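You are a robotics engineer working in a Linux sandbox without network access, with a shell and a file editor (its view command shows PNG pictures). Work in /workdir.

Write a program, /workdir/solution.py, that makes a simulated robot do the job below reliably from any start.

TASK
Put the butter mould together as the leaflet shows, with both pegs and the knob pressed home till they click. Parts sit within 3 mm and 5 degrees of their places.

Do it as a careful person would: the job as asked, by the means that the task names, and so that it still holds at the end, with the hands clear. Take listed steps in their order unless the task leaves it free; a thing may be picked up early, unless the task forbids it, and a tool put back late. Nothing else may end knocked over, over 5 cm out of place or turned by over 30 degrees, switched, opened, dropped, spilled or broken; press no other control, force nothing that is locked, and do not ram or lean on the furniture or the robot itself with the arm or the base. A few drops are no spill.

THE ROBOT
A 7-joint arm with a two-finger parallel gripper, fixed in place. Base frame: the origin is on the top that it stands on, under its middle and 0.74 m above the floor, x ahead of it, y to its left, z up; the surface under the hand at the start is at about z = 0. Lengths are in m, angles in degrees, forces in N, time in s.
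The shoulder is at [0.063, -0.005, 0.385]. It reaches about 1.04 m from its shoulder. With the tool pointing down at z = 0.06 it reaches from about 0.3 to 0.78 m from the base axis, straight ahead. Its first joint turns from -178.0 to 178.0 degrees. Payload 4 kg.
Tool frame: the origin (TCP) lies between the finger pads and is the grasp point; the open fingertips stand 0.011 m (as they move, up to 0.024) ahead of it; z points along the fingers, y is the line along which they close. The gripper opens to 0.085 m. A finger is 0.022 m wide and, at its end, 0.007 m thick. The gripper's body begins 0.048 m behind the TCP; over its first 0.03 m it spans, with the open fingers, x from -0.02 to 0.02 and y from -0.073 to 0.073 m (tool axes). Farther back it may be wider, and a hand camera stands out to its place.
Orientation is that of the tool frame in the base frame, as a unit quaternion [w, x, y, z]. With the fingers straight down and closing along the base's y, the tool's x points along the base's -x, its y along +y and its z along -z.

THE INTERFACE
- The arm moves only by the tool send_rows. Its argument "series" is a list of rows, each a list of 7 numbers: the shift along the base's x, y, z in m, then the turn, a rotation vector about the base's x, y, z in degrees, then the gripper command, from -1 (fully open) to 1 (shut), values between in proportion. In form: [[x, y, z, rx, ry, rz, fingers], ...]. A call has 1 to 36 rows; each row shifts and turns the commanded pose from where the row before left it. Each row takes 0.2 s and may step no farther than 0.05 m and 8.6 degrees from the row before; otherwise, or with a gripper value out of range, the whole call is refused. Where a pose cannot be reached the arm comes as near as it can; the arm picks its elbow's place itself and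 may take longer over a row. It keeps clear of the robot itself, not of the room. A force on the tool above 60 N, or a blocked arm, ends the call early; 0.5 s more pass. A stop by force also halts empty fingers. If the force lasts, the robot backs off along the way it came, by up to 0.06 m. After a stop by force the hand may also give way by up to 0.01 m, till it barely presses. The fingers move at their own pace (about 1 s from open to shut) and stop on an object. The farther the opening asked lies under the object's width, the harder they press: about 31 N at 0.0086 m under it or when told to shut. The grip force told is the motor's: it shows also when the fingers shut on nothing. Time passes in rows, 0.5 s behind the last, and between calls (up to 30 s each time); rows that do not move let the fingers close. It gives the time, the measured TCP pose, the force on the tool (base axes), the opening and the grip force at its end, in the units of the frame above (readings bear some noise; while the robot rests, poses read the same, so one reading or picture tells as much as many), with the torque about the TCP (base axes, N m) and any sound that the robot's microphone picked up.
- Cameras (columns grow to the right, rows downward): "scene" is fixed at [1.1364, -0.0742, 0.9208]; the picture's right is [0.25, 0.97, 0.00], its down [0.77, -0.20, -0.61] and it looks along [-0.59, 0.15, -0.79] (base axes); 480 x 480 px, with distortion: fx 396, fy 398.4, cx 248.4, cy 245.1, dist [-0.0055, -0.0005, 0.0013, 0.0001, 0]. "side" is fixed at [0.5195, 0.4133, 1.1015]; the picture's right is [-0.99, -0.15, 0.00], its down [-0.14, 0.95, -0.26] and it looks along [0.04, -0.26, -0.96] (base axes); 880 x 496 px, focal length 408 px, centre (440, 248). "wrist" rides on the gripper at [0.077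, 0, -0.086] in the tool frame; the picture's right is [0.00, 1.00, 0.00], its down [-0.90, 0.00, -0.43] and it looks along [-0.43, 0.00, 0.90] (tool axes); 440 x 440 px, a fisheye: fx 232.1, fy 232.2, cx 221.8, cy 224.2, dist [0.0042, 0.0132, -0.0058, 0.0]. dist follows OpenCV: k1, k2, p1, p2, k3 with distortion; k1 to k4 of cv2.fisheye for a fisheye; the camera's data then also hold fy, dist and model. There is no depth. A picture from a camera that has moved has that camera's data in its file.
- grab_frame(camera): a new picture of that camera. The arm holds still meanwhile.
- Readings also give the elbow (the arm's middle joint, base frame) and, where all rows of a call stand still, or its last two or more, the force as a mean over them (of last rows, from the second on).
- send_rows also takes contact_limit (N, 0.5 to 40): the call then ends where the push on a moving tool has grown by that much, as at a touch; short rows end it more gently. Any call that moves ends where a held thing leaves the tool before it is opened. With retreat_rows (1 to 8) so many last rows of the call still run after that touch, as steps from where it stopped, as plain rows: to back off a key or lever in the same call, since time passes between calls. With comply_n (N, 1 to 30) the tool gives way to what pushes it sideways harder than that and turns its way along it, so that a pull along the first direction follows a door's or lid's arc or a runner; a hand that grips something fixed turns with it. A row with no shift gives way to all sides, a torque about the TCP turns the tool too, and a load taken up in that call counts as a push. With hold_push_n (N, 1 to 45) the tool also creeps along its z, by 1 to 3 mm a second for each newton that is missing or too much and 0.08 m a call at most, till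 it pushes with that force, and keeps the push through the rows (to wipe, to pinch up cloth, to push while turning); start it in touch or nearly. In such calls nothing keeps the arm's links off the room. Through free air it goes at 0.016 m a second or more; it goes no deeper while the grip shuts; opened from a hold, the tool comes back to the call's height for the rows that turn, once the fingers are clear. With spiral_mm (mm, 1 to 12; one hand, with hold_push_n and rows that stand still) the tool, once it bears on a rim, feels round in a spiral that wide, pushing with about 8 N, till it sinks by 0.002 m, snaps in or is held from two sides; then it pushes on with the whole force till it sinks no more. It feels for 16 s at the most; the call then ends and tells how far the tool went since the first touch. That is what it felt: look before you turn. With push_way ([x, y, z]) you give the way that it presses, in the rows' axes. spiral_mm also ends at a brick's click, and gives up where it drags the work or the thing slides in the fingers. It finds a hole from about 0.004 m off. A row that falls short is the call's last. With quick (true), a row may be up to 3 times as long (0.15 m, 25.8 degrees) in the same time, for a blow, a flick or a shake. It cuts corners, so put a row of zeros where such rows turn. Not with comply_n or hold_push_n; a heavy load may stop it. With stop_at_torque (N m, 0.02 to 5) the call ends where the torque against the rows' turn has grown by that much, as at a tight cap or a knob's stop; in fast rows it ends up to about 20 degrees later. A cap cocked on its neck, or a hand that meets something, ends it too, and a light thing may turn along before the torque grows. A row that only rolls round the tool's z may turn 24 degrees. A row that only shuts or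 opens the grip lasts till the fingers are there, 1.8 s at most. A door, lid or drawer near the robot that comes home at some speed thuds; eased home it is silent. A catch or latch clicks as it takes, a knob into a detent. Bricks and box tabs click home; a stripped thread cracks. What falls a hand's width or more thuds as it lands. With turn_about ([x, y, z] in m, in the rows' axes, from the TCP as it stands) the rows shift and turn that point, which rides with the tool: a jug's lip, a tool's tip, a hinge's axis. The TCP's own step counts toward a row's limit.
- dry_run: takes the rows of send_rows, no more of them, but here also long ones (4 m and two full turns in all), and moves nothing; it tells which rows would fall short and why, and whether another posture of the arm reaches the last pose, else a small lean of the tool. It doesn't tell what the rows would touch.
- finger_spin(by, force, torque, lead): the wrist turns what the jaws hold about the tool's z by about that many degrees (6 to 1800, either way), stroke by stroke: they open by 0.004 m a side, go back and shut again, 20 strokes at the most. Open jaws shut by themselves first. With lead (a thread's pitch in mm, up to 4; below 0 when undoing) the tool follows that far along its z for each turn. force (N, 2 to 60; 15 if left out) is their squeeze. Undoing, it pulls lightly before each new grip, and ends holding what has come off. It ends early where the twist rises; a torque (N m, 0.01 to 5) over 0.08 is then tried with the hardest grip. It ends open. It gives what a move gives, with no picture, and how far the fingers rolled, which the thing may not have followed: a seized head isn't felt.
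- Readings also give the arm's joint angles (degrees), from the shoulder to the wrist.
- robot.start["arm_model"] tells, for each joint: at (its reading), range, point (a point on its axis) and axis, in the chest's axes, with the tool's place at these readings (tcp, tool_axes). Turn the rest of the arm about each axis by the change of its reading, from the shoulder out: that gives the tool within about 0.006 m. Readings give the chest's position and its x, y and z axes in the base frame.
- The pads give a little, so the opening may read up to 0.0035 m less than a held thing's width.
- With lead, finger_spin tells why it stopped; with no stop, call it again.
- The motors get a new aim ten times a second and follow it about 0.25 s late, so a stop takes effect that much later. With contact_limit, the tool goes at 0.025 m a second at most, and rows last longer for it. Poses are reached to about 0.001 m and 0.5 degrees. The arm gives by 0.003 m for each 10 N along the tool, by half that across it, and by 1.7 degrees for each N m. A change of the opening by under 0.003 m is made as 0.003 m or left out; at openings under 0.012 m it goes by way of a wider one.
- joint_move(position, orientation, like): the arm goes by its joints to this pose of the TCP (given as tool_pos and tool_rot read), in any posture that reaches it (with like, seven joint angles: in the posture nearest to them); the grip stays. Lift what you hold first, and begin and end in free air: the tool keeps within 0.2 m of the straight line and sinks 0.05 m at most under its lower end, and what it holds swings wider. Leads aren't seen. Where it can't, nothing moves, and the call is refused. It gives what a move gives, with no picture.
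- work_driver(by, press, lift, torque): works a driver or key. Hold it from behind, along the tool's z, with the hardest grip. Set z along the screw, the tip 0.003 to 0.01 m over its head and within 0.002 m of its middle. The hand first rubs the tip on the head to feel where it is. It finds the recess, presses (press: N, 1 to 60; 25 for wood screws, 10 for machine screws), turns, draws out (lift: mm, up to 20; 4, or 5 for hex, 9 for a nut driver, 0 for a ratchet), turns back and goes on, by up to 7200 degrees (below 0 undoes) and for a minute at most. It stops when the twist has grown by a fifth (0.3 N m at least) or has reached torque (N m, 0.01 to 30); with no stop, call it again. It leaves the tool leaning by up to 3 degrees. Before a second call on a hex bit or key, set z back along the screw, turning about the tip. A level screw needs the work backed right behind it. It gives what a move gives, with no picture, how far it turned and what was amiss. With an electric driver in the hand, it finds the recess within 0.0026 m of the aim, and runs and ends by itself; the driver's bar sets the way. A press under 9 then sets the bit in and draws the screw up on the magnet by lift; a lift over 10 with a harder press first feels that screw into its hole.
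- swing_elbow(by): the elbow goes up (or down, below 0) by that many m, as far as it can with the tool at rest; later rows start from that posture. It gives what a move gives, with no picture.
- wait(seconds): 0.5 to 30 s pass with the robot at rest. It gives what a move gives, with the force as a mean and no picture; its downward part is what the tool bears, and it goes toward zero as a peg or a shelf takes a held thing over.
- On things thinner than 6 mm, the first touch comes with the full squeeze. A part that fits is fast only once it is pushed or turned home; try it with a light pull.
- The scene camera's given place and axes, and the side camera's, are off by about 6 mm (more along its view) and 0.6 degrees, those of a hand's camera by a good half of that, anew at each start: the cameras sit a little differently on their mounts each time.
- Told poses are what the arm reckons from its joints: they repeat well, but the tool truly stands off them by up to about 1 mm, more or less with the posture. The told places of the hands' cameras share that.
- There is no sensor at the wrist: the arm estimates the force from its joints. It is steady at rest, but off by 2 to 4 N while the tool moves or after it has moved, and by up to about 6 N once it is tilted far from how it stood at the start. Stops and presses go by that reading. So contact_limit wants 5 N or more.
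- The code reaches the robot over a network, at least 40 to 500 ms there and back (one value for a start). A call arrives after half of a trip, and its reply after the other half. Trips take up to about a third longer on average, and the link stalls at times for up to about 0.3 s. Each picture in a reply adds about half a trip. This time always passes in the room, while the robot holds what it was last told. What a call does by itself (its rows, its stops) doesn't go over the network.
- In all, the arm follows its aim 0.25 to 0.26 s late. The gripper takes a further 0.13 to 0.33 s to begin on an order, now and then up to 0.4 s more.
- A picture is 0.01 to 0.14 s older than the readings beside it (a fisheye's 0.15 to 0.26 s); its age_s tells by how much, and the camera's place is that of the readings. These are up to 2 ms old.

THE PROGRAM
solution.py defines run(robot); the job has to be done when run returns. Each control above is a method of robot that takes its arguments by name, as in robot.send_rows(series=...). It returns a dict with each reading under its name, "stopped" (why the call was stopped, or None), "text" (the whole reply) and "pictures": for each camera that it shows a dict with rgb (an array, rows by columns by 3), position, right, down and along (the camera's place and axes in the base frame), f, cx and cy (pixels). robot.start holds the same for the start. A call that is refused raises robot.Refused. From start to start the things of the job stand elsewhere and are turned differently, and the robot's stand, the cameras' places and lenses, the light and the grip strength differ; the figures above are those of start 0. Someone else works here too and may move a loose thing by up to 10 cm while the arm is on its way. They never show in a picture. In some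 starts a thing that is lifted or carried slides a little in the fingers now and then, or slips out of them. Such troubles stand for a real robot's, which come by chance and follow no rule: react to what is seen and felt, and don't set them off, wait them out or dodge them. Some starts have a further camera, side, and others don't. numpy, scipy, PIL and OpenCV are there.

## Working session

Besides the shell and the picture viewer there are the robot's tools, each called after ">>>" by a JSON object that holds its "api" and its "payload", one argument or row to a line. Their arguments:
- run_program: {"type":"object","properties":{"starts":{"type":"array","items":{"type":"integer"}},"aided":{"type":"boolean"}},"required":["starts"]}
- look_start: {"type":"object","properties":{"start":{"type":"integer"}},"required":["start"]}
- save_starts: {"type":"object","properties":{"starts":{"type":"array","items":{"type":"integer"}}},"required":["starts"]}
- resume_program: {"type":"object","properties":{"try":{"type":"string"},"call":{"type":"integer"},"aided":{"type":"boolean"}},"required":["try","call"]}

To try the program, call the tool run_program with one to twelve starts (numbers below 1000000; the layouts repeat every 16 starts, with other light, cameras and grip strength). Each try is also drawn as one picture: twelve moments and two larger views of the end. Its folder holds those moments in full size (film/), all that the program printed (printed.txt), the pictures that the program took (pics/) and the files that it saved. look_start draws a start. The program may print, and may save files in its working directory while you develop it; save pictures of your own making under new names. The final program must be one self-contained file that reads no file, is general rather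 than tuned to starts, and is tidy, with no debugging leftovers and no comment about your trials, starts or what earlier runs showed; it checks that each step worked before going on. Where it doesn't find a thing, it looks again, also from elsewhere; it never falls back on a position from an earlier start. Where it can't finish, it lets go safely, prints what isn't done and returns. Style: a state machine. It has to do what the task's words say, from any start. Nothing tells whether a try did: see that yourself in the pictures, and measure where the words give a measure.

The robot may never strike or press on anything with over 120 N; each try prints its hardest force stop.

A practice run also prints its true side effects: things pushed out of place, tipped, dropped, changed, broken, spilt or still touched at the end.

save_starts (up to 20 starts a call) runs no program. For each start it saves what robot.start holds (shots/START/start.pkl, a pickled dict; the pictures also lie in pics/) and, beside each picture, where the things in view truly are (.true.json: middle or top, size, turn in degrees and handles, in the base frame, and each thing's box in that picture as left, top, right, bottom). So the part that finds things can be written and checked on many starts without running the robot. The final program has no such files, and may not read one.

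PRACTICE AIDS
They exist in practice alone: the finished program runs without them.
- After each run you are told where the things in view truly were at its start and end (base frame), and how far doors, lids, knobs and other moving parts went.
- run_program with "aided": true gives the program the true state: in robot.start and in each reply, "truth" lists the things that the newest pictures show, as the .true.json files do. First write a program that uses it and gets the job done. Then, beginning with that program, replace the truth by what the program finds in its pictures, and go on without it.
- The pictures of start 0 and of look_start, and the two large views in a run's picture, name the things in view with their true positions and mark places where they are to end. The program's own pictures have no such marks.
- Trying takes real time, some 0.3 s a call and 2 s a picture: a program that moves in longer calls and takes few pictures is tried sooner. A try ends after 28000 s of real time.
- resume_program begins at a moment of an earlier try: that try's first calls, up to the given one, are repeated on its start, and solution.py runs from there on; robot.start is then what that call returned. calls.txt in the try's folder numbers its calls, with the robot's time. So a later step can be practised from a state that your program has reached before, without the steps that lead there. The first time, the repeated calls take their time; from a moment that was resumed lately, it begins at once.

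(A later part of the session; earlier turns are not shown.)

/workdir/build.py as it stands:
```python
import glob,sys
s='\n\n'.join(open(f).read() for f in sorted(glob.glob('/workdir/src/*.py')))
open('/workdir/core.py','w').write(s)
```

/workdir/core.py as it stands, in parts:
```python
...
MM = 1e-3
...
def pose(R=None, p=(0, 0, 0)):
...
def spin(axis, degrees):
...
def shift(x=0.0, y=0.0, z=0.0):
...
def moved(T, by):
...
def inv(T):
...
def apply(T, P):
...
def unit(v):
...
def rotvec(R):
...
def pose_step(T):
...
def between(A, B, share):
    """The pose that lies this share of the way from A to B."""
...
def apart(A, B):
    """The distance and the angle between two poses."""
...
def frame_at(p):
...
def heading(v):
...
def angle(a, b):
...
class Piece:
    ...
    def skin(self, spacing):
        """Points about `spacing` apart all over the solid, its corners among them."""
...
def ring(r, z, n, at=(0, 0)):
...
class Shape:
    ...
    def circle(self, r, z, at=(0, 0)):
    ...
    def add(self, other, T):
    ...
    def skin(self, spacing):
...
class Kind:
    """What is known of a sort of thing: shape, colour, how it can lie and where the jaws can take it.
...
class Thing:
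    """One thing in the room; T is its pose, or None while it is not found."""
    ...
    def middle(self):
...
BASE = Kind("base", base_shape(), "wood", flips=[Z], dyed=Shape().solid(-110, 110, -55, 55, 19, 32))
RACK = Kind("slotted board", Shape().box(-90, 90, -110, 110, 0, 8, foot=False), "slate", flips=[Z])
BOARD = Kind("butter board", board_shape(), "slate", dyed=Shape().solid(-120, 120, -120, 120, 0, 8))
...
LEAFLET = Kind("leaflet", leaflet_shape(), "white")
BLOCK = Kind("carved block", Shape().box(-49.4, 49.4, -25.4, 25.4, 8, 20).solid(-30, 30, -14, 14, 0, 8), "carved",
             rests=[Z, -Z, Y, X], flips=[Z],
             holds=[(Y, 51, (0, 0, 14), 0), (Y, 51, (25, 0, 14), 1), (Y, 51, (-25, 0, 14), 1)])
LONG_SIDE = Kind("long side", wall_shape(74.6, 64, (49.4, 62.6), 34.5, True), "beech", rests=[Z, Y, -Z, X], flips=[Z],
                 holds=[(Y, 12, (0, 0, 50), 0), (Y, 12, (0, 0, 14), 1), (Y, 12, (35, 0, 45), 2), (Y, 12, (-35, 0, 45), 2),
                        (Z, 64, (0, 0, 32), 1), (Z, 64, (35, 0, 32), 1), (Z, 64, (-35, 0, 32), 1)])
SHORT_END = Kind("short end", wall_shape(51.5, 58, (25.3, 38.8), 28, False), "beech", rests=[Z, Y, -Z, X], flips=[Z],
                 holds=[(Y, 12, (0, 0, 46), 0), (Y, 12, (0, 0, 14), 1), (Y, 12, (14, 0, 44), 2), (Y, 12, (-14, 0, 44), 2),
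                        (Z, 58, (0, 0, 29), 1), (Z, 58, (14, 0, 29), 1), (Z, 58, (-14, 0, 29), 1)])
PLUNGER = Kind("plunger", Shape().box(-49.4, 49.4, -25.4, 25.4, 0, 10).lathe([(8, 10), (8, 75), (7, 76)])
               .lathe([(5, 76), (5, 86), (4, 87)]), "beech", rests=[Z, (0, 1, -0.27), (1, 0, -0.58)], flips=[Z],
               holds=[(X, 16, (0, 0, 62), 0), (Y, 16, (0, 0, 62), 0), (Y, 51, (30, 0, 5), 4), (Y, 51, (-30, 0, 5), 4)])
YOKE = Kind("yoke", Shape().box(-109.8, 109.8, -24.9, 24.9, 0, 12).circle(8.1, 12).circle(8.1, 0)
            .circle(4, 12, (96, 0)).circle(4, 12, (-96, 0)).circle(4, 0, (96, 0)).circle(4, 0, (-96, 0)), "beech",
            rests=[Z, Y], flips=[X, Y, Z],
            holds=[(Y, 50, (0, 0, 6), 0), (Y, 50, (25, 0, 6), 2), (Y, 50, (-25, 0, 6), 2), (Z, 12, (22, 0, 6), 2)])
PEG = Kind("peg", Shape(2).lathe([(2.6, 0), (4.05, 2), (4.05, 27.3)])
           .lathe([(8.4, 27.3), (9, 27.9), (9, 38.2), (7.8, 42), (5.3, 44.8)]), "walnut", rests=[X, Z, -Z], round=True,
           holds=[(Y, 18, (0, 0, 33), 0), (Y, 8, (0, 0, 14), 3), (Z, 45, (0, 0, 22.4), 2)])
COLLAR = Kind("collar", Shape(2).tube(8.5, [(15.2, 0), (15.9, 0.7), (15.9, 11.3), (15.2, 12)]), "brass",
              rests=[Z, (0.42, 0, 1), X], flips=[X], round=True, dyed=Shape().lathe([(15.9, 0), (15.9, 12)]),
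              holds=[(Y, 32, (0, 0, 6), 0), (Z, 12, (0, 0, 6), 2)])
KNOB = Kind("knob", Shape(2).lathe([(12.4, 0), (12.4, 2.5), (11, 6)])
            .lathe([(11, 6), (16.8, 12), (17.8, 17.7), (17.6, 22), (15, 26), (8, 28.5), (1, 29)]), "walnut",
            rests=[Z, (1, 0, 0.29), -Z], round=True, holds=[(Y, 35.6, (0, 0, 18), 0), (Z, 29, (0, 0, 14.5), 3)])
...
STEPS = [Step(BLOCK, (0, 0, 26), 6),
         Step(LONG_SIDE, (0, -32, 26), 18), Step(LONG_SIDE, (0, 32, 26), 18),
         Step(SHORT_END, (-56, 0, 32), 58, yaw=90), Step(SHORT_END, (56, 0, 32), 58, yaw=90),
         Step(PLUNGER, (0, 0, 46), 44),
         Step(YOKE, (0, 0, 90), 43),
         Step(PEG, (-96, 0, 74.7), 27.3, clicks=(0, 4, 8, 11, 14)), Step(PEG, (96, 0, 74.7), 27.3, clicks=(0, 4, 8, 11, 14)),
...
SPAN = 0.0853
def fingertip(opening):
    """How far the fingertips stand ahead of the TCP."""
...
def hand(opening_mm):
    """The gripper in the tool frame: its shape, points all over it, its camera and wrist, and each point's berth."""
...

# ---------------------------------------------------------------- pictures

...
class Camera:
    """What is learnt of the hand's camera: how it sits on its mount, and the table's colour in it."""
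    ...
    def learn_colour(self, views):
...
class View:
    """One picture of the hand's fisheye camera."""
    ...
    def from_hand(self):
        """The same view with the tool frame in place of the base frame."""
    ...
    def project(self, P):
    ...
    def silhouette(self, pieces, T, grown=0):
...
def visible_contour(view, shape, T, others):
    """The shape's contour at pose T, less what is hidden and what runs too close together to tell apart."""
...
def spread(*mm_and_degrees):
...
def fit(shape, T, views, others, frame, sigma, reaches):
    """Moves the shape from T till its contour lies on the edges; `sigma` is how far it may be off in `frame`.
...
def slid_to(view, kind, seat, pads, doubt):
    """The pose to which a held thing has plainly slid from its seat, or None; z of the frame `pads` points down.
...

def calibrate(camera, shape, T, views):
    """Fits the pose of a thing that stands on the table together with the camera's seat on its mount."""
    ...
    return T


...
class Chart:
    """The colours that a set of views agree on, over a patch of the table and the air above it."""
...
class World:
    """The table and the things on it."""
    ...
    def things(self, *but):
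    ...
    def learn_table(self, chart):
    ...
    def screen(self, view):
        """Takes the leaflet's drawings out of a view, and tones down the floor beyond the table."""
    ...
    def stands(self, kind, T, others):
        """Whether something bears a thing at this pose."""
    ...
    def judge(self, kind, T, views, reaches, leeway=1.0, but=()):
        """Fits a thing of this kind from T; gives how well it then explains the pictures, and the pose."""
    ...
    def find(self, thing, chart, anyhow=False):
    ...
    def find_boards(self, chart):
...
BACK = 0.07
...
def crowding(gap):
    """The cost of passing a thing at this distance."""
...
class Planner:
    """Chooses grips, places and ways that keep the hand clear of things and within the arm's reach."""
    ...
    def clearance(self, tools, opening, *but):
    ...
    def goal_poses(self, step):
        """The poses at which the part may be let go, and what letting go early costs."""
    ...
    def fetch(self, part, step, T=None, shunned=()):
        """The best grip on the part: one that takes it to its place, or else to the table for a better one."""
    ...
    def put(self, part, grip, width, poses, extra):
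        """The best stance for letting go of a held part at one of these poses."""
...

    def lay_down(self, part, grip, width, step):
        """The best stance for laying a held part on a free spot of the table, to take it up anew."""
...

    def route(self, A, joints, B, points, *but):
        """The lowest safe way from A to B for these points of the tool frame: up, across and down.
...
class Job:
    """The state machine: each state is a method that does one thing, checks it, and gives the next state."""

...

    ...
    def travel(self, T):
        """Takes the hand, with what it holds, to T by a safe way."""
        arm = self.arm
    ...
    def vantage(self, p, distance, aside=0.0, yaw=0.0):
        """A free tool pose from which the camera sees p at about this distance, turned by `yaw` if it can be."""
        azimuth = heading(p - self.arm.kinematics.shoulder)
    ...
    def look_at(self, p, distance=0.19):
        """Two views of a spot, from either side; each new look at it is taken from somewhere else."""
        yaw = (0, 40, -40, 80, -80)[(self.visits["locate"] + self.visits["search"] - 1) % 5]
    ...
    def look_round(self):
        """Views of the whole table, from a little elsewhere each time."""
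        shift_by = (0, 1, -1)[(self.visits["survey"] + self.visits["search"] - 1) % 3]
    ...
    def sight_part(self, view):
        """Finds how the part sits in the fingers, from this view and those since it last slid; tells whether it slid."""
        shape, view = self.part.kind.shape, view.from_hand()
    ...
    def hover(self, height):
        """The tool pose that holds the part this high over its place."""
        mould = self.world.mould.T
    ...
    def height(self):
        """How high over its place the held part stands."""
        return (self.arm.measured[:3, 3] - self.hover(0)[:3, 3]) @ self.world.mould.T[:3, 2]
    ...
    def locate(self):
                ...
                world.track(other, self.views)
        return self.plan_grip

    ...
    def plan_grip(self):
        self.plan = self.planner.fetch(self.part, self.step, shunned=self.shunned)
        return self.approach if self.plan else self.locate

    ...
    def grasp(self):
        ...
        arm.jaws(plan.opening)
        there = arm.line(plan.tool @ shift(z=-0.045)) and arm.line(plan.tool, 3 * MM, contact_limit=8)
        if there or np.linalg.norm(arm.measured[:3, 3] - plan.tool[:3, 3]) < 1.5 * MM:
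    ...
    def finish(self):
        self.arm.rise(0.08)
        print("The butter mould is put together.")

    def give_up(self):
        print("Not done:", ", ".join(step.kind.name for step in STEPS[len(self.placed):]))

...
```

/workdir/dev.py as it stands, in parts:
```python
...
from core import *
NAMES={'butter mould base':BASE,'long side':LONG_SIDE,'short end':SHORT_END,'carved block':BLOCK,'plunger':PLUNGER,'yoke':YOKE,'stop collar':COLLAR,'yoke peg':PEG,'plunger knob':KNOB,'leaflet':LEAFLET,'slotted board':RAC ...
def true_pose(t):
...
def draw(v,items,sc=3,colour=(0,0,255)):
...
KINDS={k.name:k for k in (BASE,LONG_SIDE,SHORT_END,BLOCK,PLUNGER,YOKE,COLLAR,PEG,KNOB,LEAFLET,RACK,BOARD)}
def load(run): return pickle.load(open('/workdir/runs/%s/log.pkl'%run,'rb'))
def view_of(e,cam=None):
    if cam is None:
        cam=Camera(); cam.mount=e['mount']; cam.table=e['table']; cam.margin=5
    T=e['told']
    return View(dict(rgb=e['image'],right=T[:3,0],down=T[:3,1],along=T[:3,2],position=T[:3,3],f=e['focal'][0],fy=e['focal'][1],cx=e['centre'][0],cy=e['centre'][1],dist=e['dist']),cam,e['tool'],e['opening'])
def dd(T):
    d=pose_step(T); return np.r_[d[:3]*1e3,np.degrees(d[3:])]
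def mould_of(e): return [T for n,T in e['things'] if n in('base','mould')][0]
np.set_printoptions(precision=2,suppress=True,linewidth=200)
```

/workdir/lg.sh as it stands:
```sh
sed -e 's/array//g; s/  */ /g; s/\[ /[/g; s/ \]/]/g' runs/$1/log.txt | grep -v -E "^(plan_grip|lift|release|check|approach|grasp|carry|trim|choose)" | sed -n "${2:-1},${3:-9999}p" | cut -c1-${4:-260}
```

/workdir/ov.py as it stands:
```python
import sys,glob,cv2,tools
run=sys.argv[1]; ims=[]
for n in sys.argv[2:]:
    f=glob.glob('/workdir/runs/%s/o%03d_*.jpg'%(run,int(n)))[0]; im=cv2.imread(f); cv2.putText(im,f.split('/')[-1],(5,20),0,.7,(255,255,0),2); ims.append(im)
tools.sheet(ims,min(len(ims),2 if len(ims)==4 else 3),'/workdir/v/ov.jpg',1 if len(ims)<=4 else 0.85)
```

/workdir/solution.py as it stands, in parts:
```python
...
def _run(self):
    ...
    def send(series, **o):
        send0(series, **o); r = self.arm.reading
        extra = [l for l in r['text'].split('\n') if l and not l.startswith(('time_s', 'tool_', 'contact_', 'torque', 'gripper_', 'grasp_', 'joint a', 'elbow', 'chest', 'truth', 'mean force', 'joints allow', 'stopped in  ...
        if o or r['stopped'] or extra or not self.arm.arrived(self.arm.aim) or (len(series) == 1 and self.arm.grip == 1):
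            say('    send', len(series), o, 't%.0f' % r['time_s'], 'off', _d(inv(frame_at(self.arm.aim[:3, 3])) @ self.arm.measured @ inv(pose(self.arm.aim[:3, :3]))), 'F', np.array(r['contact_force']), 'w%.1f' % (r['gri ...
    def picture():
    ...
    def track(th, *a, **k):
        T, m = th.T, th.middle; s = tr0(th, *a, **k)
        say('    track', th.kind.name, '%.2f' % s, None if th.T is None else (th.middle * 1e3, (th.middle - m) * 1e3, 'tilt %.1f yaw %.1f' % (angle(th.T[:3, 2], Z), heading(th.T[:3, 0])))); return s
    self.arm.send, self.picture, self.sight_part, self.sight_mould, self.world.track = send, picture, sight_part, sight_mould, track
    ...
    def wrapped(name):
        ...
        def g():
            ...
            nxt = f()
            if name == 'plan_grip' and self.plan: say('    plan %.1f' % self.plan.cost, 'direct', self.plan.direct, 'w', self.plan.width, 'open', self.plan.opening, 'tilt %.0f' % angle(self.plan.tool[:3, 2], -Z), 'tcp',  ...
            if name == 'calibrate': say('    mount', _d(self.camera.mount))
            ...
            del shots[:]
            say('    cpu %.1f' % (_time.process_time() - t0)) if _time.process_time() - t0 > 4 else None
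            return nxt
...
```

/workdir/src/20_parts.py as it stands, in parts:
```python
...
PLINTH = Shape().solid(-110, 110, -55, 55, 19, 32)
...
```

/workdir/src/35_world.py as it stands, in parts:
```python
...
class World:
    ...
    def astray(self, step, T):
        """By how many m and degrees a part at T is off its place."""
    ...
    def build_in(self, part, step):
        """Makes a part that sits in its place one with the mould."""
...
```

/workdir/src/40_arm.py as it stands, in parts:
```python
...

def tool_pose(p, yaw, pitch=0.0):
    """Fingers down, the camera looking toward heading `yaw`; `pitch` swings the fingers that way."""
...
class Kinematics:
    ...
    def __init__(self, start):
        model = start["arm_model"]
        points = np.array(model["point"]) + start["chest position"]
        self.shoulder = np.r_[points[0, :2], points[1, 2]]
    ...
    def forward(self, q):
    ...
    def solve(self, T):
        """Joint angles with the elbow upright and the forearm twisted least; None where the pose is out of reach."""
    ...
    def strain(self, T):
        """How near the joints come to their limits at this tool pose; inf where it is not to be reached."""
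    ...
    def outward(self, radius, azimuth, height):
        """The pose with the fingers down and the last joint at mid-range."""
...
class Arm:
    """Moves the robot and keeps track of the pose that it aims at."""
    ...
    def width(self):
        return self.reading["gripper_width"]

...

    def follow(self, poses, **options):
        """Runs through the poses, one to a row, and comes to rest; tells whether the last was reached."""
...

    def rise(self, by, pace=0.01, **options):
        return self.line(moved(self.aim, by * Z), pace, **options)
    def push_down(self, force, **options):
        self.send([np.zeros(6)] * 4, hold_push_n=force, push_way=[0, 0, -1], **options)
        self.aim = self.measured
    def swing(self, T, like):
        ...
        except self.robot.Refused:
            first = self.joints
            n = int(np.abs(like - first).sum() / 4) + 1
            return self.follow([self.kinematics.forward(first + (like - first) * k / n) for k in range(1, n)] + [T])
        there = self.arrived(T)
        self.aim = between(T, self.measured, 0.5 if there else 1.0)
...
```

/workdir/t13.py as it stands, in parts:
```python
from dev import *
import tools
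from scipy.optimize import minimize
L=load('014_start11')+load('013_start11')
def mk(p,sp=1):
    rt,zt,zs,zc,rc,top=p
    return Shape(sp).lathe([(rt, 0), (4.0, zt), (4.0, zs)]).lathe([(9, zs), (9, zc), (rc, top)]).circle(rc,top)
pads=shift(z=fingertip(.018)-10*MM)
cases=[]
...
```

```bash
cd /workdir && python - <<'E'
s=open('src/40_arm.py').read()
a=s.index('    def follow(self'); b=s.index('    def rise(self')
s=s[:a]+'''    def follow(self, poses, pace, **options):
        """Runs through the poses, `pace` m to a row at most, and comes to rest; tells whether the last was reached."""
        way = []
        for A, B in zip([self.aim] + poses, poses + poses[-1:]):
            distance, degrees = apart(A, B)
            n = int(max(distance / pace, degrees / 5)) + 1
            way += [between(A, B, k / n) for k in range(1, n + 1)]
        for first in range(0, len(way), 36):
            series = []
            for T in way[first:first + 36]:
                series.append(np.r_[T[:3, 3] - self.aim[:3, 3], np.degrees(rotvec(T[:3, :3] @ self.aim[:3, :3].T))])
                self.aim = T
            self.send(series, **options)
            if not self.arrived(self.aim):
                self.aim = self.measured
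                return False
        self.aim = between(self.aim, self.measured, 0.5)
        return True

    def line(self, T, pace=0.02, **options):
        return self.follow([T], pace, **options)

'''+s[b:]
s=s.replace('''            first = self.joints
            n = int(np.abs(like - first).sum() / 4) + 1
            return self.follow([self.kinematics.forward(first + (like - first) * k / n) for k in range(1, n)] + [T])
''','''            postures = np.linspace(self.joints, like, 8)[1:-1]
            return self.follow([self.kinematics.forward(q) for q in postures] + [T], 0.025)
''')
open('src/40_arm.py','w').write(s)
E
cat > src/50_job.py <<'E'
# ---------------------------------------------------------------- the job

SURVEY = ((0.45, -45, 0.38), (0.52, -25, 0.38), (0.56, -5, 0.35), (0.45, 15, 0.33), (0.38, 40, 0.33), (0.36, 62, 0.33),
          (0.38, 84, 0.33))
PATIENCE = 10


class Job:
    """The state machine: each state is a method that does one thing, checks it, and gives the next state."""

    def __init__(self, robot):
        self.robot, self.arm = robot, Arm(robot)
        self.camera, self.world = Camera(), World()
        self.planner = Planner(self.world, self.arm.kinematics)
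        self.eye = apply(inv(self.arm.measured), robot.start["pictures"]["wrist"]["position"])
        self.done, self.visits = 0, collections.Counter()
        self.step = self.part = self.plan = self.stance = None
        self.grip = self.seat = self.goal = None
        self.early, self.entry = 0.0, np.zeros(3)
        self.views, self.shunned = [], []
        self.misses, self.dropped = 0, False

    def run(self):
        state = self.survey
        while state:
            self.visits[state.__name__] += 1
            state = self.give_up() if self.visits[state.__name__] > PATIENCE else state()

    # ---- looking

    def picture(self):
        shot = self.robot.grab_frame(camera="wrist")["pictures"]["wrist"]
        view = View(shot, self.camera, self.arm.measured, self.arm.width)
        return view if self.world.edges is None else self.world.screen(view)

    def vantage(self, p, distance, aside=0.0, yaw=0.0):
        """A free tool pose from which the camera sees p at about this distance, turned by `yaw` if it can be."""
        azimuth = heading(p - self.arm.kinematics.shoulder)
        options = []
        for more, swing, lean in itertools.product((0, 0.04, 0.08), (0, 45, -45, 90, -90), (0, 15, -15, 30)):
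            R = tool_pose((0, 0, 0), azimuth + 180 + yaw + swing, lean)[:3, :3]
            T = pose(R, p - R @ (self.eye + (distance + more) * unit((-0.15, aside, 1))))
            options.append((self.arm.kinematics.strain(T) + more / 0.02 + abs(swing) / 45 + abs(lean) / 20, T))
        for cost, T in sorted(options, key=lambda option: option[0]):
            if np.isfinite(cost) and self.planner.clearance([T], SPAN) > 0.02:
                return T
        return None

    def look_from(self, poses):
        return [self.picture() for T in poses if T is not None and self.travel(T)]

    def look_at(self, p, distance=0.19):
        """Two views of a spot, from either side; each new look at it is taken from somewhere else."""
        yaw = (0, 40, -40, 80, -80)[(self.visits["locate"] - 1) % 5]
        return self.look_from([self.vantage(p, distance, aside, yaw) for aside in (-0.28, 0.28)])

    def look_round(self):
        """Views of the whole table, from a little elsewhere each time."""
        by = (0, 1, -1)[(self.visits["survey"] + self.visits["search"] - 1) % 3]
        return self.look_from([self.arm.kinematics.outward(radius + 0.05 * by, azimuth + 8 * by, height)
                               for radius, azimuth, height in SURVEY])

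    def sight_part(self, view):
        """Finds how the part sits in the fingers, from this view and those since it last slid; tells whether it slid."""
        kind, down, view = self.part.kind, -view.tool[2, :3], view.from_hand()
        pads = shift(z=fingertip(self.plan.width) - 10 * MM) @ spin(Y, heading((down[2], down[0])))
        seat = slid_to(view, kind, self.seat, pads, doubt=self.misses > 0 and not self.views)
        if seat is not None:
            self.seat, self.views = seat, []
        self.views = self.views[-3:] + [view]
        steady = spread(0.25, 0.15, 0.15, 0.15, 0.2, 0.3) / len(self.views) ** 0.5
        self.grip = inv(fit(kind.shape, self.seat, self.views, [], pads, steady, (3, 3, 2.5, 2.5))[0])
        self.part.T = self.arm.measured @ inv(self.grip)
        return seat is not None

    def sight_hole(self, view):
        """Where the yoke's hole for the peg is, counted from its proper place."""
        yoke = self.world.mould.T @ next(step.T for step in STEPS if step.kind is YOKE)
        T, support = max((fit(YOKE.shape, yoke @ spin(Z, degrees), [view], [self.part], yoke,
                              spread(1, 1, 0.05, 0.02, 0.02, 1), (6, 5, 4, 3, 2.5, 2.5)) for degrees in (0, 2, -2)),
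                         key=lambda found: found[1])
        hole = np.r_[self.step.T[:2, 3], 12 * MM]
        return (apply(T, hole) - apply(yoke, hole)) * (1, 1, 0) * (support > 0.35)

    # ---- moving

    def holding(self):
        return self.grip is not None and -5 * MM < self.arm.width - self.plan.width < 4 * MM

    def travel(self, T):
        """Takes the hand, with what it holds, to T by a safe way."""
        arm = self.arm
        points, but = hand(round(arm.width / MM))[1][::2], []
        if self.grip is not None:
            points, but = np.r_[points, apply(inv(self.grip), self.part.kind.skin[::3])], [self.part]
        if arm.kinematics.solve(T) is None:
            return False
        up, postures, over = self.planner.route(arm.aim, arm.joints, T, points, *but)
        there = apart(arm.aim, up)[0] < 2 * MM or arm.line(up, 0.025)
        for q in postures:
            there = there and arm.swing(over if q is postures[-1] else arm.kinematics.forward(q), q)
        return there and arm.follow([T] if postures else [over, T], 0.025)

    def hover(self, height):
        """The tool pose that holds the part this high over its place."""
        return self.world.mould.T @ shift(z=height) @ self.goal @ self.grip

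    def height(self):
        """How high over its place the held part stands."""
        return self.arm.measured[2, 3] - self.hover(0)[2, 3]

    def lower(self, height, aside):
        """Lets the part down, this far to one side of its place, till it is at the height or meets something."""
        self.arm.line(moved(self.hover(self.height()), aside), 1.6 * MM)
        self.arm.line(moved(self.hover(height), aside), 1.6 * MM, contact_limit=8)
        return self.height()

    def thread(self, height, aside, enough):
        """Lowers a round part, and tries round about till it is low enough."""
        hops = ring(1.3, 0, 6) if self.misses % 2 == 0 else ring(2.5, 0, 8)
        reached = self.lower(height, aside)
        for hop in hops * MM:
            if reached < enough or not self.holding():
                break
            self.arm.rise(2.5 * MM)
            reached = self.lower(height, aside + hop)
        return reached < enough

    def let_go(self, opening):
        arm = self.arm
        self.part.T = arm.measured @ inv(self.grip)
        arm.jaws(opening)
        self.grip = None
        arm.line(arm.aim @ shift(z=-BACK), 8 * MM)
        arm.jaws(SPAN)

    # ---- states

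    def survey(self):
        """Looks over the table and finds the mould and the parts."""
        arm, world, camera = self.arm, self.world, self.camera
        arm.rise(max(0.4 - arm.aim[2, 3], 0), 0.02)
        views = self.look_round()
        if len(views) < 3:
            return self.survey
        camera.learn_colour(views)
        chart = Chart(views, world.LOW, world.HIGH, 6 * MM)
        world.learn_table(chart)
        world.find(world.leaflet, chart)
        views = [world.screen(view) for view in views]
        world.find(world.mould, world.chart(views))
        if world.mould.T is None:
            return self.survey
        world.mould.T = calibrate(camera, BASE.shape, world.mould.T, views)
        chart = world.chart(views)
        world.find_boards(chart)
        for part in world.loose:
            world.find(part, chart)
        return self.calibrate

    def calibrate(self):
        """Looks at the base from all round, to learn just where it stands and how the camera sits on the hand."""
        mould, mount = self.world.mould, self.camera.mount
        views = self.look_from([self.vantage(mould.middle, 0.2, 0, yaw) for yaw in (-120, -40, 40, 120)])
        T = calibrate(self.camera, BASE.shape, mould.T, views)
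        steady = spread(0.3, 0.3, 0.1, 0.05, 0.05, 0.2)
        if len(views) > 2 and min(fit(BASE.shape, T, [view], [], T, steady, (3, 3))[1] for view in views) > 0.4:
            mould.T = T
            return self.begin_step
        self.camera.mount = mount
        return self.calibrate if self.world.sight_mould(views[-1:]) else self.survey

    def begin_step(self):
        if self.done == len(STEPS):
            return self.finish
        self.visits.clear()
        self.step, self.shunned, self.dropped = STEPS[self.done], [], False
        return self.choose

    def choose(self):
        self.part = min((part for part in self.world.loose if part.kind is self.step.kind),
                        key=lambda part: np.inf if part.T is None else np.linalg.norm(part.middle[:2]))
        return self.search if self.part.T is None else self.locate

    def locate(self):
        """Takes a close look at the part and at what lies round it."""
        world, part, spot = self.world, self.part, self.part.middle
        views = self.look_at(spot)
        if not views or not world.track(part, views, closely=True, anyhow=self.dropped):
            part.T = None
            return self.search
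        if np.linalg.norm(part.middle - spot) > 0.04:
            return self.locate
        if part.kind is self.step.kind and world.mould.distance(part.middle) < 0.04:
            world.sight_mould(views)
            if self.in_place(part.T):
                return self.press if len(self.step.clicks) and not self.visits["press"] else self.end_step
        for other in world.loose:
            if other is not part and other.T is not None and other.distance(part.middle) < part.kind.radius + 0.04:
                world.track(other, views)
        return self.plan_grip

    def in_place(self, T):
        distance, degrees = self.world.astray(self.step, T)
        return distance < 2.4 * MM and degrees < (1.5 if self.step.kind is YOKE else 4)

    def search(self):
        """Looks over the whole table for the parts that are not where they were."""
        world, views = self.world, self.look_round()
        if views:
            chart = world.chart(views)
            for part in world.loose:
                if part.T is not None and world.judge(part.kind, part.T, views, (7, 6, 5, 4, 3, 3), but=[part])[0] < 0.6:
                    part.T = None
            for part in world.loose:
                if part.T is None:
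                    world.find(part, chart, anyhow=part is self.part and (self.dropped or self.visits["search"] > 1))
        return self.choose

    def plan_grip(self):
        self.plan = self.planner.fetch(self.part, self.step, shunned=self.shunned)
        return self.approach if self.plan else self.make_room

    def make_room(self):
        """Turns to the neighbour that is most in the way of a part that can't be taken."""
        world, part = self.world, self.part
        near = [other for other in world.loose
                if other is not part and other.T is not None and other.distance(part.middle) < part.kind.radius + 0.04]
        for other in sorted(near, key=lambda other: other.distance(apply(part.T, part.kind.skin)).min()):
            if self.visits["make_room"] > 1 and self.planner.fetch(other, self.step):
                self.part = other
                break
        return self.locate

    def approach(self):
        """Brings the hand before the part, and makes sure that the part is still there."""
        world, part, plan = self.world, self.part, self.plan
        if not self.travel(plan.tool @ shift(z=-BACK)):
            self.shunned.append(plan.grip)
            return self.locate
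        view = self.picture()
        score, T = world.judge(part.kind, part.T, [view], (5, 4, 3, 3), leeway=0.3, but=[part])
        if score < 0.8 or np.linalg.norm(apply(T, part.kind.middle) - part.middle) > 3.5 * MM:
            self.shunned += [plan.grip] * (self.visits["approach"] > 1)
            return self.locate
        others = [other for other in world.near(part.middle, part.kind.radius + 0.08, part) if other.kind.colour != "slate"]
        T = fit(part.kind.shape, part.T, [view], others, frame_at(part.middle), spread(1, 1, 0.03, 0.02, 0.02, 1),
                (4, 3, 2.5, 2.5))[0]
        self.plan, part.T = plan._replace(tool=T @ inv(part.T) @ plan.tool), T
        return self.grasp

    def grasp(self):
        arm, plan = self.arm, self.plan
        arm.jaws(plan.opening)
        there = arm.line(plan.tool @ shift(z=-0.045)) and arm.line(plan.tool, 3 * MM, contact_limit=8)
        if there or np.linalg.norm(arm.measured[:3, 3] - plan.tool[:3, 3]) < 1.5 * MM:
            arm.jaws(0)
            self.grip = plan.grip
            if self.holding():
                return self.lift
            self.grip = None
            arm.jaws(plan.opening)
        self.shunned.append(plan.grip)
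        arm.line(plan.tool @ shift(z=-BACK), 8 * MM)
        arm.jaws(SPAN)
        return self.locate

    def lift(self):
        arm = self.arm
        self.views, self.seat, self.misses = [], inv(self.grip), 0
        if not (arm.rise(0.024, 4 * MM) and arm.rise(0.05) and self.holding()):
            return self.recover
        self.sight_part(self.picture())
        return self.carry

    def carry(self):
        """Takes the part to high over its place, if the grip will do there."""
        planner, mould, step = self.planner, self.world.mould, self.step
        if self.part.kind is not step.kind or not self.plan.direct:
            return self.lay_down
        self.stance = planner.put(self.part, self.grip, self.plan.width, *planner.goal_poses(step))
        if self.stance.tool is None:
            return self.lay_down
        release = inv(mould.T) @ self.stance.tool @ inv(self.grip)
        self.early = apply(release, step.kind.middle)[2] - apply(step.T, step.kind.middle)[2]
        self.goal = shift(z=-self.early) @ release
        overhead = mould.kind.corners[:, 2].max() - step.T[2, 3]
        return self.align if self.travel(self.hover(max(step.depth + 0.045, overhead + 0.02))) else self.recover

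    def align(self):
        """Comes down over the place by stages, looking each time at the part in the fingers and at the mould."""
        arm, world, step = self.arm, self.world, self.step
        for above in (0.025, 0.009, 0.004):
            if not self.holding():
                return self.recover
            view, before = self.picture(), world.mould.T
            slid = self.sight_part(view)
            if not world.sight_mould([view]):
                return self.seek_mould
            if slid or apart(before, world.mould.T)[0] > 8 * MM:
                return self.carry
            if step.kind is PEG and above > 0.005:
                self.entry = self.sight_hole(view)
            if not arm.line(self.hover(step.depth + above), 8 * MM):
                return self.recover
        return self.insert

    def seek_mould(self):
        """Looks for the mould from high above, with the part in the hand."""
        world = self.world
        views = self.look_from([self.vantage(world.mould.middle, 0.3, aside, 40 * self.visits["seek_mould"] - 60)
                                for aside in (-0.3, 0.3)])
        if not self.holding():
            return self.recover
        for view in views:
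            view.clear &= ~view.silhouette(self.part.kind.shape.pieces, view.tool @ inv(self.grip), 3)
        self.part.T = self.arm.measured @ inv(self.grip)
        return self.carry if views and world.sight_mould(views) else self.seek_mould

    def insert(self):
        """Lets the part down into its place, feeling for the way where it catches."""
        arm, step, centre = self.arm, self.step, np.zeros(3)
        arm.clicked = False
        bottom = self.early or -3 * MM
        enough = max(self.early, {PEG: 12 * MM, KNOB: 6 * MM}.get(step.kind, 0)) + 2.5 * MM
        if step.kind is PEG:
            inside = (self.thread(step.depth - 8 * MM, self.entry, step.depth - 6 * MM)
                      and self.thread(bottom, centre, enough))
        elif step.kind.round:
            inside = self.thread(bottom, centre, enough)
        else:
            if self.lower(bottom, centre) > enough and self.holding():
                arm.push_down(10, spiral_mm=3)
                if enough < self.height() < step.depth - 3 * MM:
                    self.lower(bottom, centre)
            inside = self.height() < enough
        if not self.holding():
            return self.recover
        if inside:
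            return self.release
        self.misses, self.views = self.misses + 1, []
        arm.rise(step.depth + 0.04 - self.height(), 5 * MM)
        return self.align if self.misses < 3 else self.lay_down

    def release(self):
        """Centres a part that has play in its place, and lets go."""
        if self.step.kind in (PLUNGER, YOKE):
            height = min(self.height(), 0.5 * MM) + 0.5 * MM
            for _ in range(2):
                self.arm.line(self.hover(height), 1 * MM)
        self.let_go(self.stance.opening)
        return self.press if len(self.step.clicks) else self.check

    def press(self):
        """Presses the part home with the shut fingertips, harder and harder till it clicks."""
        arm, step, mould = self.arm, self.step, self.world.mould
        top = apply(mould.T @ step.T, (0, 0, step.kind.corners[:, 2].max() + fingertip(0)))
        tools = [tool_pose(top, heading(mould.T[:3, 0]) + yaw) for yaw in range(0, 360, 30)]
        tool = min(tools, key=lambda T: arm.kinematics.strain(T) + crowding(self.planner.clearance([T], 0, self.part))
                   + 0.002 * angle(T[:3, 0], arm.aim[:3, 0]))
        if not self.travel(moved(tool, 0.05 * Z)):
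            return self.press
        arm.jaws(0)
        arm.line(moved(tool, 0.022 * Z))
        arm.line(moved(tool, -0.03 * Z), 1.5 * MM, contact_limit=20)
        for force in (30, 45, 45):
            if not arm.clicked:
                arm.push_down(force)
        arm.rise(0.05, 8 * MM)
        arm.jaws(SPAN)
        return self.check

    def check(self):
        """Looks whether the part sits in its place; in doubt it is looked at more closely."""
        world, step, part = self.world, self.step, self.part
        view = self.picture()
        world.sight_mould([view])
        goal = world.mould.T @ step.T
        T, support = fit(step.kind.shape, goal, [view], [world.mould], frame_at(apply(goal, step.kind.middle)),
                         spread(1, 1, 0.5, 0.7, 0.7, 1), (6, 5, 4, 3, 2.5, 2.5))
        part.T = T
        if len(step.clicks) and not self.arm.clicked and self.visits["press"] < 2:
            return self.press
        if self.arm.clicked or support > 0.4 and self.in_place(T):
            return self.end_step
        self.dropped = True
        return self.locate

    def end_step(self):
        self.world.build_in(self.part, self.step)
        self.done += 1
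        return self.begin_step

    def lay_down(self):
        """Lays the part on a free spot of the table, to take it up anew or to have it out of the way."""
        arm = self.arm
        stance = self.planner.lay_down(self.part, self.grip, self.plan.width, self.step)
        if stance.tool is None:
            return self.give_up
        if not (self.travel(moved(stance.tool, 0.03 * Z)) and self.holding()):
            return self.recover
        arm.line(moved(stance.tool, -3 * MM * Z), 2 * MM, contact_limit=6)
        self.let_go(stance.opening)
        self.dropped = True
        return self.locate if self.part.kind is self.step.kind else self.choose

    def recover(self):
        """Goes on after a move that fell short, or looks for a part that has left the fingers."""
        arm, part = self.arm, self.part
        if not self.holding() or self.visits["recover"] > 1:
            arm.jaws(0)
        if self.holding():
            arm.rise(0.02)
            return self.carry if self.visits["recover"] < 3 else self.lay_down
        part.T = arm.measured @ inv(self.grip)
        part.T = moved(part.T, (0.015 - part.middle[2]) * Z)
        self.grip, self.dropped = None, True
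        arm.rise(0.05)
        arm.jaws(SPAN)
        return self.locate

    def finish(self):
        self.arm.rise(0.08)
        print("The butter mould is put together.")

    def give_up(self):
        """Sets down what the hand holds, clears the hand, and tells what is left to do."""
        arm = self.arm
        if self.holding():
            stance = self.planner.lay_down(self.part, self.grip, self.plan.width, self.step)
            if stance.tool is not None:
                self.travel(moved(stance.tool, 0.03 * Z))
            arm.rise(-arm.aim[2, 3], 4 * MM, contact_limit=6)
            self.let_go(self.plan.opening)
        arm.rise(0.08)
        print("Not done:", ", ".join(step.kind.name for step in STEPS[self.done:]))


def run(robot):
    Job(robot).run()
E
cat > dev_tail.py <<'E'


# ================= development hooks (not part of the final program)
import pickle as _pk, time as _time, os as _os, traceback as _tb
np.set_printoptions(precision=2, suppress=True, linewidth=220)
_LOG = []
_KINDS = {k.name: k for k in (BASE, LONG_SIDE, SHORT_END, BLOCK, PLUNGER, YOKE, COLLAR, PEG, KNOB, LEAFLET, RACK, BOARD)}
_TRUE = {'long side': 'long side', 'short end': 'short end', 'carved block': 'carved block', 'plunger': 'plunger', 'yoke': 'yoke', 'collar': 'stop collar', 'peg': 'yoke peg', 'knob': 'plunger knob'}
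def _draw(v, items, sc=2):
    im = cv2.resize(np.clip(v.image[..., ::-1], 0, 255).astype(np.uint8), None, fx=sc, fy=sc, interpolation=cv2.INTER_CUBIC)
    for th in items:
        l, n = visible_contour(v, th.kind.shape, th.T, [o for o in items if o is not th])
        for p in (v.project(apply(th.T, l)) + .5) * sc - .5:
            cv2.circle(im, (int(p[0] * 16), int(p[1] * 16)), 8, (0, 0, 255), -1, cv2.LINE_AA, 4)
    return im
def _d(T):
    d = pose_step(T); return np.r_[d[:3] * 1e3, np.degrees(d[3:])]
_run0, _init0 = Job.run, Job.__init__
def _init(self, robot):
    self.resumed = None
    if robot.start['time_s'] > 0.5:
        self.resumed = st = _pk.loads(_RESUME)
        robot.start = dict(robot.start, **{k: st['start'][k] for k in ('arm_model', 'chest position', 'pictures')})
    _init0(self, robot)
    if self.resumed:
        w = self.world; self.eye = st['eye']; self.camera.__dict__.update(st['camera']); w.edges, w.rim = st['edges'], st['rim']
        w.mould.T, w.leaflet.T, w.boards[0].T, w.boards[1].T = st['fixed']
        for step in STEPS[:st['done']]: w.build_in([p for p in w.loose if p.kind is step.kind][0], step)
        self.done = st['done']; w.loose = [Thing(_KINDS[n], T) for n, T in st['loose']]
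Job.__init__ = _init
def _run(self):
    log = open('log.txt', 'w'); shots = []; robot = self.robot; world = self.world
    def say(*a): print(*a, file=log, flush=True)
    send0, pic0, sp0, sm0, tr0, sh0, lo0, ip0 = self.arm.send, self.picture, self.sight_part, world.sight_mould, world.track, self.sight_hole, self.lower, self.in_place
    def send(series, **o):
        send0(series, **o); r = self.arm.reading
        extra = [l for l in r['text'].split('\n') if l and not l.startswith(('time_s', 'tool_', 'contact_', 'torque', 'gripper_', 'grasp_', 'joint a', 'elbow', 'chest', 'truth', 'mean force', 'joints allow', 'stopped in row'))]
        if r['stopped'] or extra or 'hold_push_n' in o or not self.arm.arrived(self.arm.aim) or (len(series) == 1 and self.arm.grip == 1):
            say('    send', len(series), {k: v for k, v in o.items() if k != 'push_way'}, 't%.0f' % r['time_s'], 'z%.1f' % (r['tool_pos'][2] * 1e3), 'off', (self.arm.measured[:3, 3] - self.arm.aim[:3, 3]).round(4) * 1e3, 'F', np.array(r['contact_force']), 'w%.1f' % (r['gripper_width'] * 1e3), 'STOP ' + str(r['stopped']).replace('the force on the tool changed by as much as was asked', 'touch').replace('stopped in ', '').split('; the comm')[0][:120] if r['stopped'] else '', ' | '.join(extra)[:300])
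    g0 = robot.grab_frame; truth = [None]
    class R:
        Refused = robot.Refused
        def grab_frame(_, **k):
            r = g0(**k); t = r.get('truth'); truth[0] = t['things'] if isinstance(t, dict) else t; return r
    self.robot = R()
    def true_of(th):
        c = [t for t in truth[0] or [] if t['name'] == _TRUE.get(th.kind.name)]
        if not c or th.T is None: return ''
        t = min(c, key=lambda t: np.linalg.norm(t['centre'] - th.middle))
        return 'TRUE-est %s tilt %s/%.1f yaw %s/%.1f' % (((t['centre'] - th.middle) * 1e3).round(1), t.get('tilt'), angle(th.T[:3, 2], Z), t['yaw'], heading(th.T[:3, 0]))
    def picture():
        v = pic0(); v.truth = truth[0]; shots.append(v); return v
    def sight_part(view):
        ok = sp0(view); say('    part', 'SLID' if ok else '', _d(inv(self.grip) @ self.plan.grip).round(1), true_of(self.part)); return ok
    def sight_mould(views):
        T = world.mould.T; ok = sm0(views); d = _d(inv(T) @ world.mould.T)[[0, 1, 2, 5]]
        if not ok or np.abs(d).max() > 0.7: say('    mould', ok, d)
        return ok
    def sight_hole(view):
        e = sh0(view); say('    hole', e[:2] * 1e3); return e
    def lower(h, aside):
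        r = lo0(h, aside); say('    lowered', aside[:2] * 1e3, 'to %.1f: %.1f' % (h * 1e3, r * 1e3)); return r
    def in_place(T):
        ok = ip0(T); a = world.astray(self.step, T); say('    in_place', ok, '%.1f mm %.1f deg' % (a[0] * 1e3, a[1]), true_of(Thing(self.step.kind, world.mould.T @ self.step.T))); return ok
    def track(th, *a, **k):
        m = th.middle; s = tr0(th, *a, **k)
        if th is self.part or not s or np.linalg.norm(th.middle - m) > 0.005: say('    track', th.kind.name, s, (th.middle * 1e3).round(0), 'by', ((th.middle - m) * 1e3).round(0), true_of(th) or 'tilt %.1f' % angle(th.T[:3, 2], Z))
        return s
    self.arm.send, self.picture, self.sight_part, world.sight_mould, world.track, self.sight_hole, self.lower, self.in_place = send, picture, sight_part, sight_mould, track, sight_hole, lower, in_place
    sw0 = self.arm.swing
    def swing(T, q):
        ok = sw0(T, q)
        if not ok or np.abs(self.arm.joints - q).max() > 15: say('    swing', ok, q.round(0), self.arm.joints, self.arm.reading['stopped'], 'w%.1f' % (self.arm.width * 1e3))
        return ok
    self.arm.swing = swing
    count = [0]; trail = []
    def wrapped(name):
        f = getattr(self, name)
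        def g():
            t0 = _time.process_time()
            say(name, self.part.kind.name if self.part else '', 't%.1f' % self.arm.reading['time_s'], 'pic', count[0])
            if name == 'begin_step':
                trail.append('|')
                _pk.dump(dict(start={k: (robot.start[k] if k != 'pictures' else {'wrist': {'position': robot.start[k]['wrist']['position']}}) for k in ('arm_model', 'chest position', 'pictures')}, eye=self.eye, camera=self.camera.__dict__, edges=world.edges, rim=world.rim, fixed=[t.T for t in (world.mould, world.leaflet, *world.boards)], done=self.done, loose=[(p.kind.name, p.T) for p in world.loose], time=self.arm.reading['time_s']), open('state%02d.pkl' % self.done, 'wb'))
            elif self.visits[name] > 1 and name in ('survey', 'calibrate', 'locate', 'align', 'insert', 'press') or name in ('search', 'recover', 'lay_down', 'give_up', 'seek_mould', 'make_room'): trail.append(name)
            try: nxt = f()
            finally:
                for v in shots:
                    items = world.things()
                    if self.grip is not None: items = [t for t in items if t is not self.part] + [Thing(self.part.kind, v.tool @ inv(self.grip))]
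                    _LOG.append(dict(n=count[0], state=name, jpg=cv2.imencode('.png', v.raw)[1], told=v.told, focal=v.focal, centre=v.centre, dist=v.dist, tool=v.tool, opening=v.opening, mount=self.camera.mount, table=self.camera.table, grip=self.grip, plan_grip=self.plan and self.plan.grip, width=self.plan and self.plan.width, part=self.part and self.part.kind.name, placed=self.done, things=[(t.kind.name, t.T) for t in items], truth=v.truth, edges=world.edges, rim=world.rim))
                    count[0] += 1
                del shots[:]
            if name == 'plan_grip' and self.plan: say('    plan %.1f' % self.plan.cost, 'direct', self.plan.direct, 'w%.0f open %.0f' % (self.plan.width * 1e3, self.plan.opening * 1e3), 'tilt %.0f' % angle(self.plan.tool[:3, 2], -Z), 'tcp', (self.plan.grip[:3, 3] * 1e3).round(0))
            if name == 'carry' and self.stance and self.stance.tool is not None: say('    stance %.1f tilt %.0f early %.0f' % (self.stance.cost, angle(self.stance.tool[:3, 2], -Z), self.early * 1e3))
            if name == 'calibrate': say('    mount', _d(self.camera.mount), 'missing', [t.kind.name for t in [world.leaflet, *world.boards, *world.loose] if t.T is None])
            if name == 'insert' and self.grip is not None: say('    at', _d(inv(world.mould.T @ self.goal) @ self.arm.measured @ inv(self.grip)).round(1))
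            say('    cpu %.1f' % (_time.process_time() - t0)) if _time.process_time() - t0 > 6 else None
            if len(trail) > _TRAIL and name != 'give_up': return self.give_up
            return nxt
        g.__name__ = name
        return g
    for name in _STATES: setattr(self, name, wrapped(name))
    if self.resumed: self.survey = self.begin_step
    try: _run0(self)
    except Exception: say(_tb.format_exc()); print(_tb.format_exc()[-600:])
    finally:
        _pk.dump(_LOG, open('log.pkl', 'wb')); print(' '.join(trail), 't%.0f' % self.arm.reading['time_s'])
Job.run = _run
_v0 = View.__init__
def _vi(self, picture, camera, tool, opening):
    _v0(self, picture, camera, tool, opening); self.raw = np.asarray(picture['rgb'], np.uint8); self.opening = opening
View.__init__ = _vi
_names = [n for n in Job.__dict__ if not n.startswith('_')]
_STATES = [n for n in _names[_names.index('survey'):] if n not in ('in_place',)]
_TRAIL = 36
E
cat > mk.sh <<'E'
cd /workdir; python build.py; cat core.py dev_tail.py > solution.py
if [ -n "$1" ]; then python - "$1" "$2" <<'P'
import sys,pickle
b=open('/workdir/runs/%s/state%02d.pkl'%(sys.argv[1],int(sys.argv[2])),'rb').read()
open('/workdir/solution.py','a').write('_RESUME = %r\n'%b)
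t=pickle.loads(b)['time']
print('call',[l for l in open('/workdir/runs/%s/calls.txt'%sys.argv[1]) if float(l.split()[1])<=t+0.051][-2:])
P
fi
python -c "import ast;ast.parse(open('/workdir/solution.py').read())"; python -m pyflakes core.py 2>/dev/null
E
python - <<'E'
s=open('/workdir/dev.py').read()
s=s.replace("def load(run): return pickle.load(open('/workdir/runs/%s/log.pkl'%run,'rb'))","""def load(run):
    L=pickle.load(open(glob.glob('/workdir/runs/%s/log.pkl'%run)[-1],'rb'))
    for e in L:
        if 'jpg' in e: e['image']=cv2.imdecode(e.pop('jpg'),1)
    return L
def things_of(e):
    out=[]
    for n,T in e['things']:
        k=KINDS.get(n)
        if k is None:
            sh=copy.deepcopy(BASE.shape)
            for st in STEPS[:e['placed']]: sh.add(st.kind.shape,st.T)
            k=Kind('mould',sh,'wood',flips=[Z],dyed=PLINTH)
        out.append(Thing(k,T))
    return out""")
open('/workdir/dev.py','w').write(s)
open('/workdir/ov.py','w').write('''from dev import *
import sys,tools
L=load(sys.argv[1]); ims=[]
for n in sys.argv[2:]:
    e=L[int(n)]; v=view_of(e); im=draw(v,[t for t in things_of(e) if np.linalg.norm(t.middle-v.eye)<.6],3)[:960,120:1200]
    cv2.putText(im,'%s %s'%(n,e['state']),(5,40),0,1.3,(255,255,0),2); ims.append(cv2.resize(im,None,fx=(.5 if len(sys.argv)>6 else .7),fy=(.5 if len(sys.argv)>6 else .7),interpolation=cv2.INTER_AREA))
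tools.sheet(ims,min(len(ims),2 if len(ims)<=4 else 3),'/workdir/v/ov.jpg',1)
''')
open('/workdir/lg.sh','w').write('''sed -e 's/array//g; s/  */ /g; s/\\[ /[/g; s/ \\]/]/g' runs/$1/log.txt | grep -v -E "^(plan_grip|release|grasp|choose|begin_step|end_step)" | sed -n "${2:-1},${3:-9999}p" | cut -c1-${4:-220}
''')
E
sh mk.sh; python -c "import solution"; df -h /workdir | tail -1
```

```text
/dev/vda        252G  2.1G   80G   3% /
```

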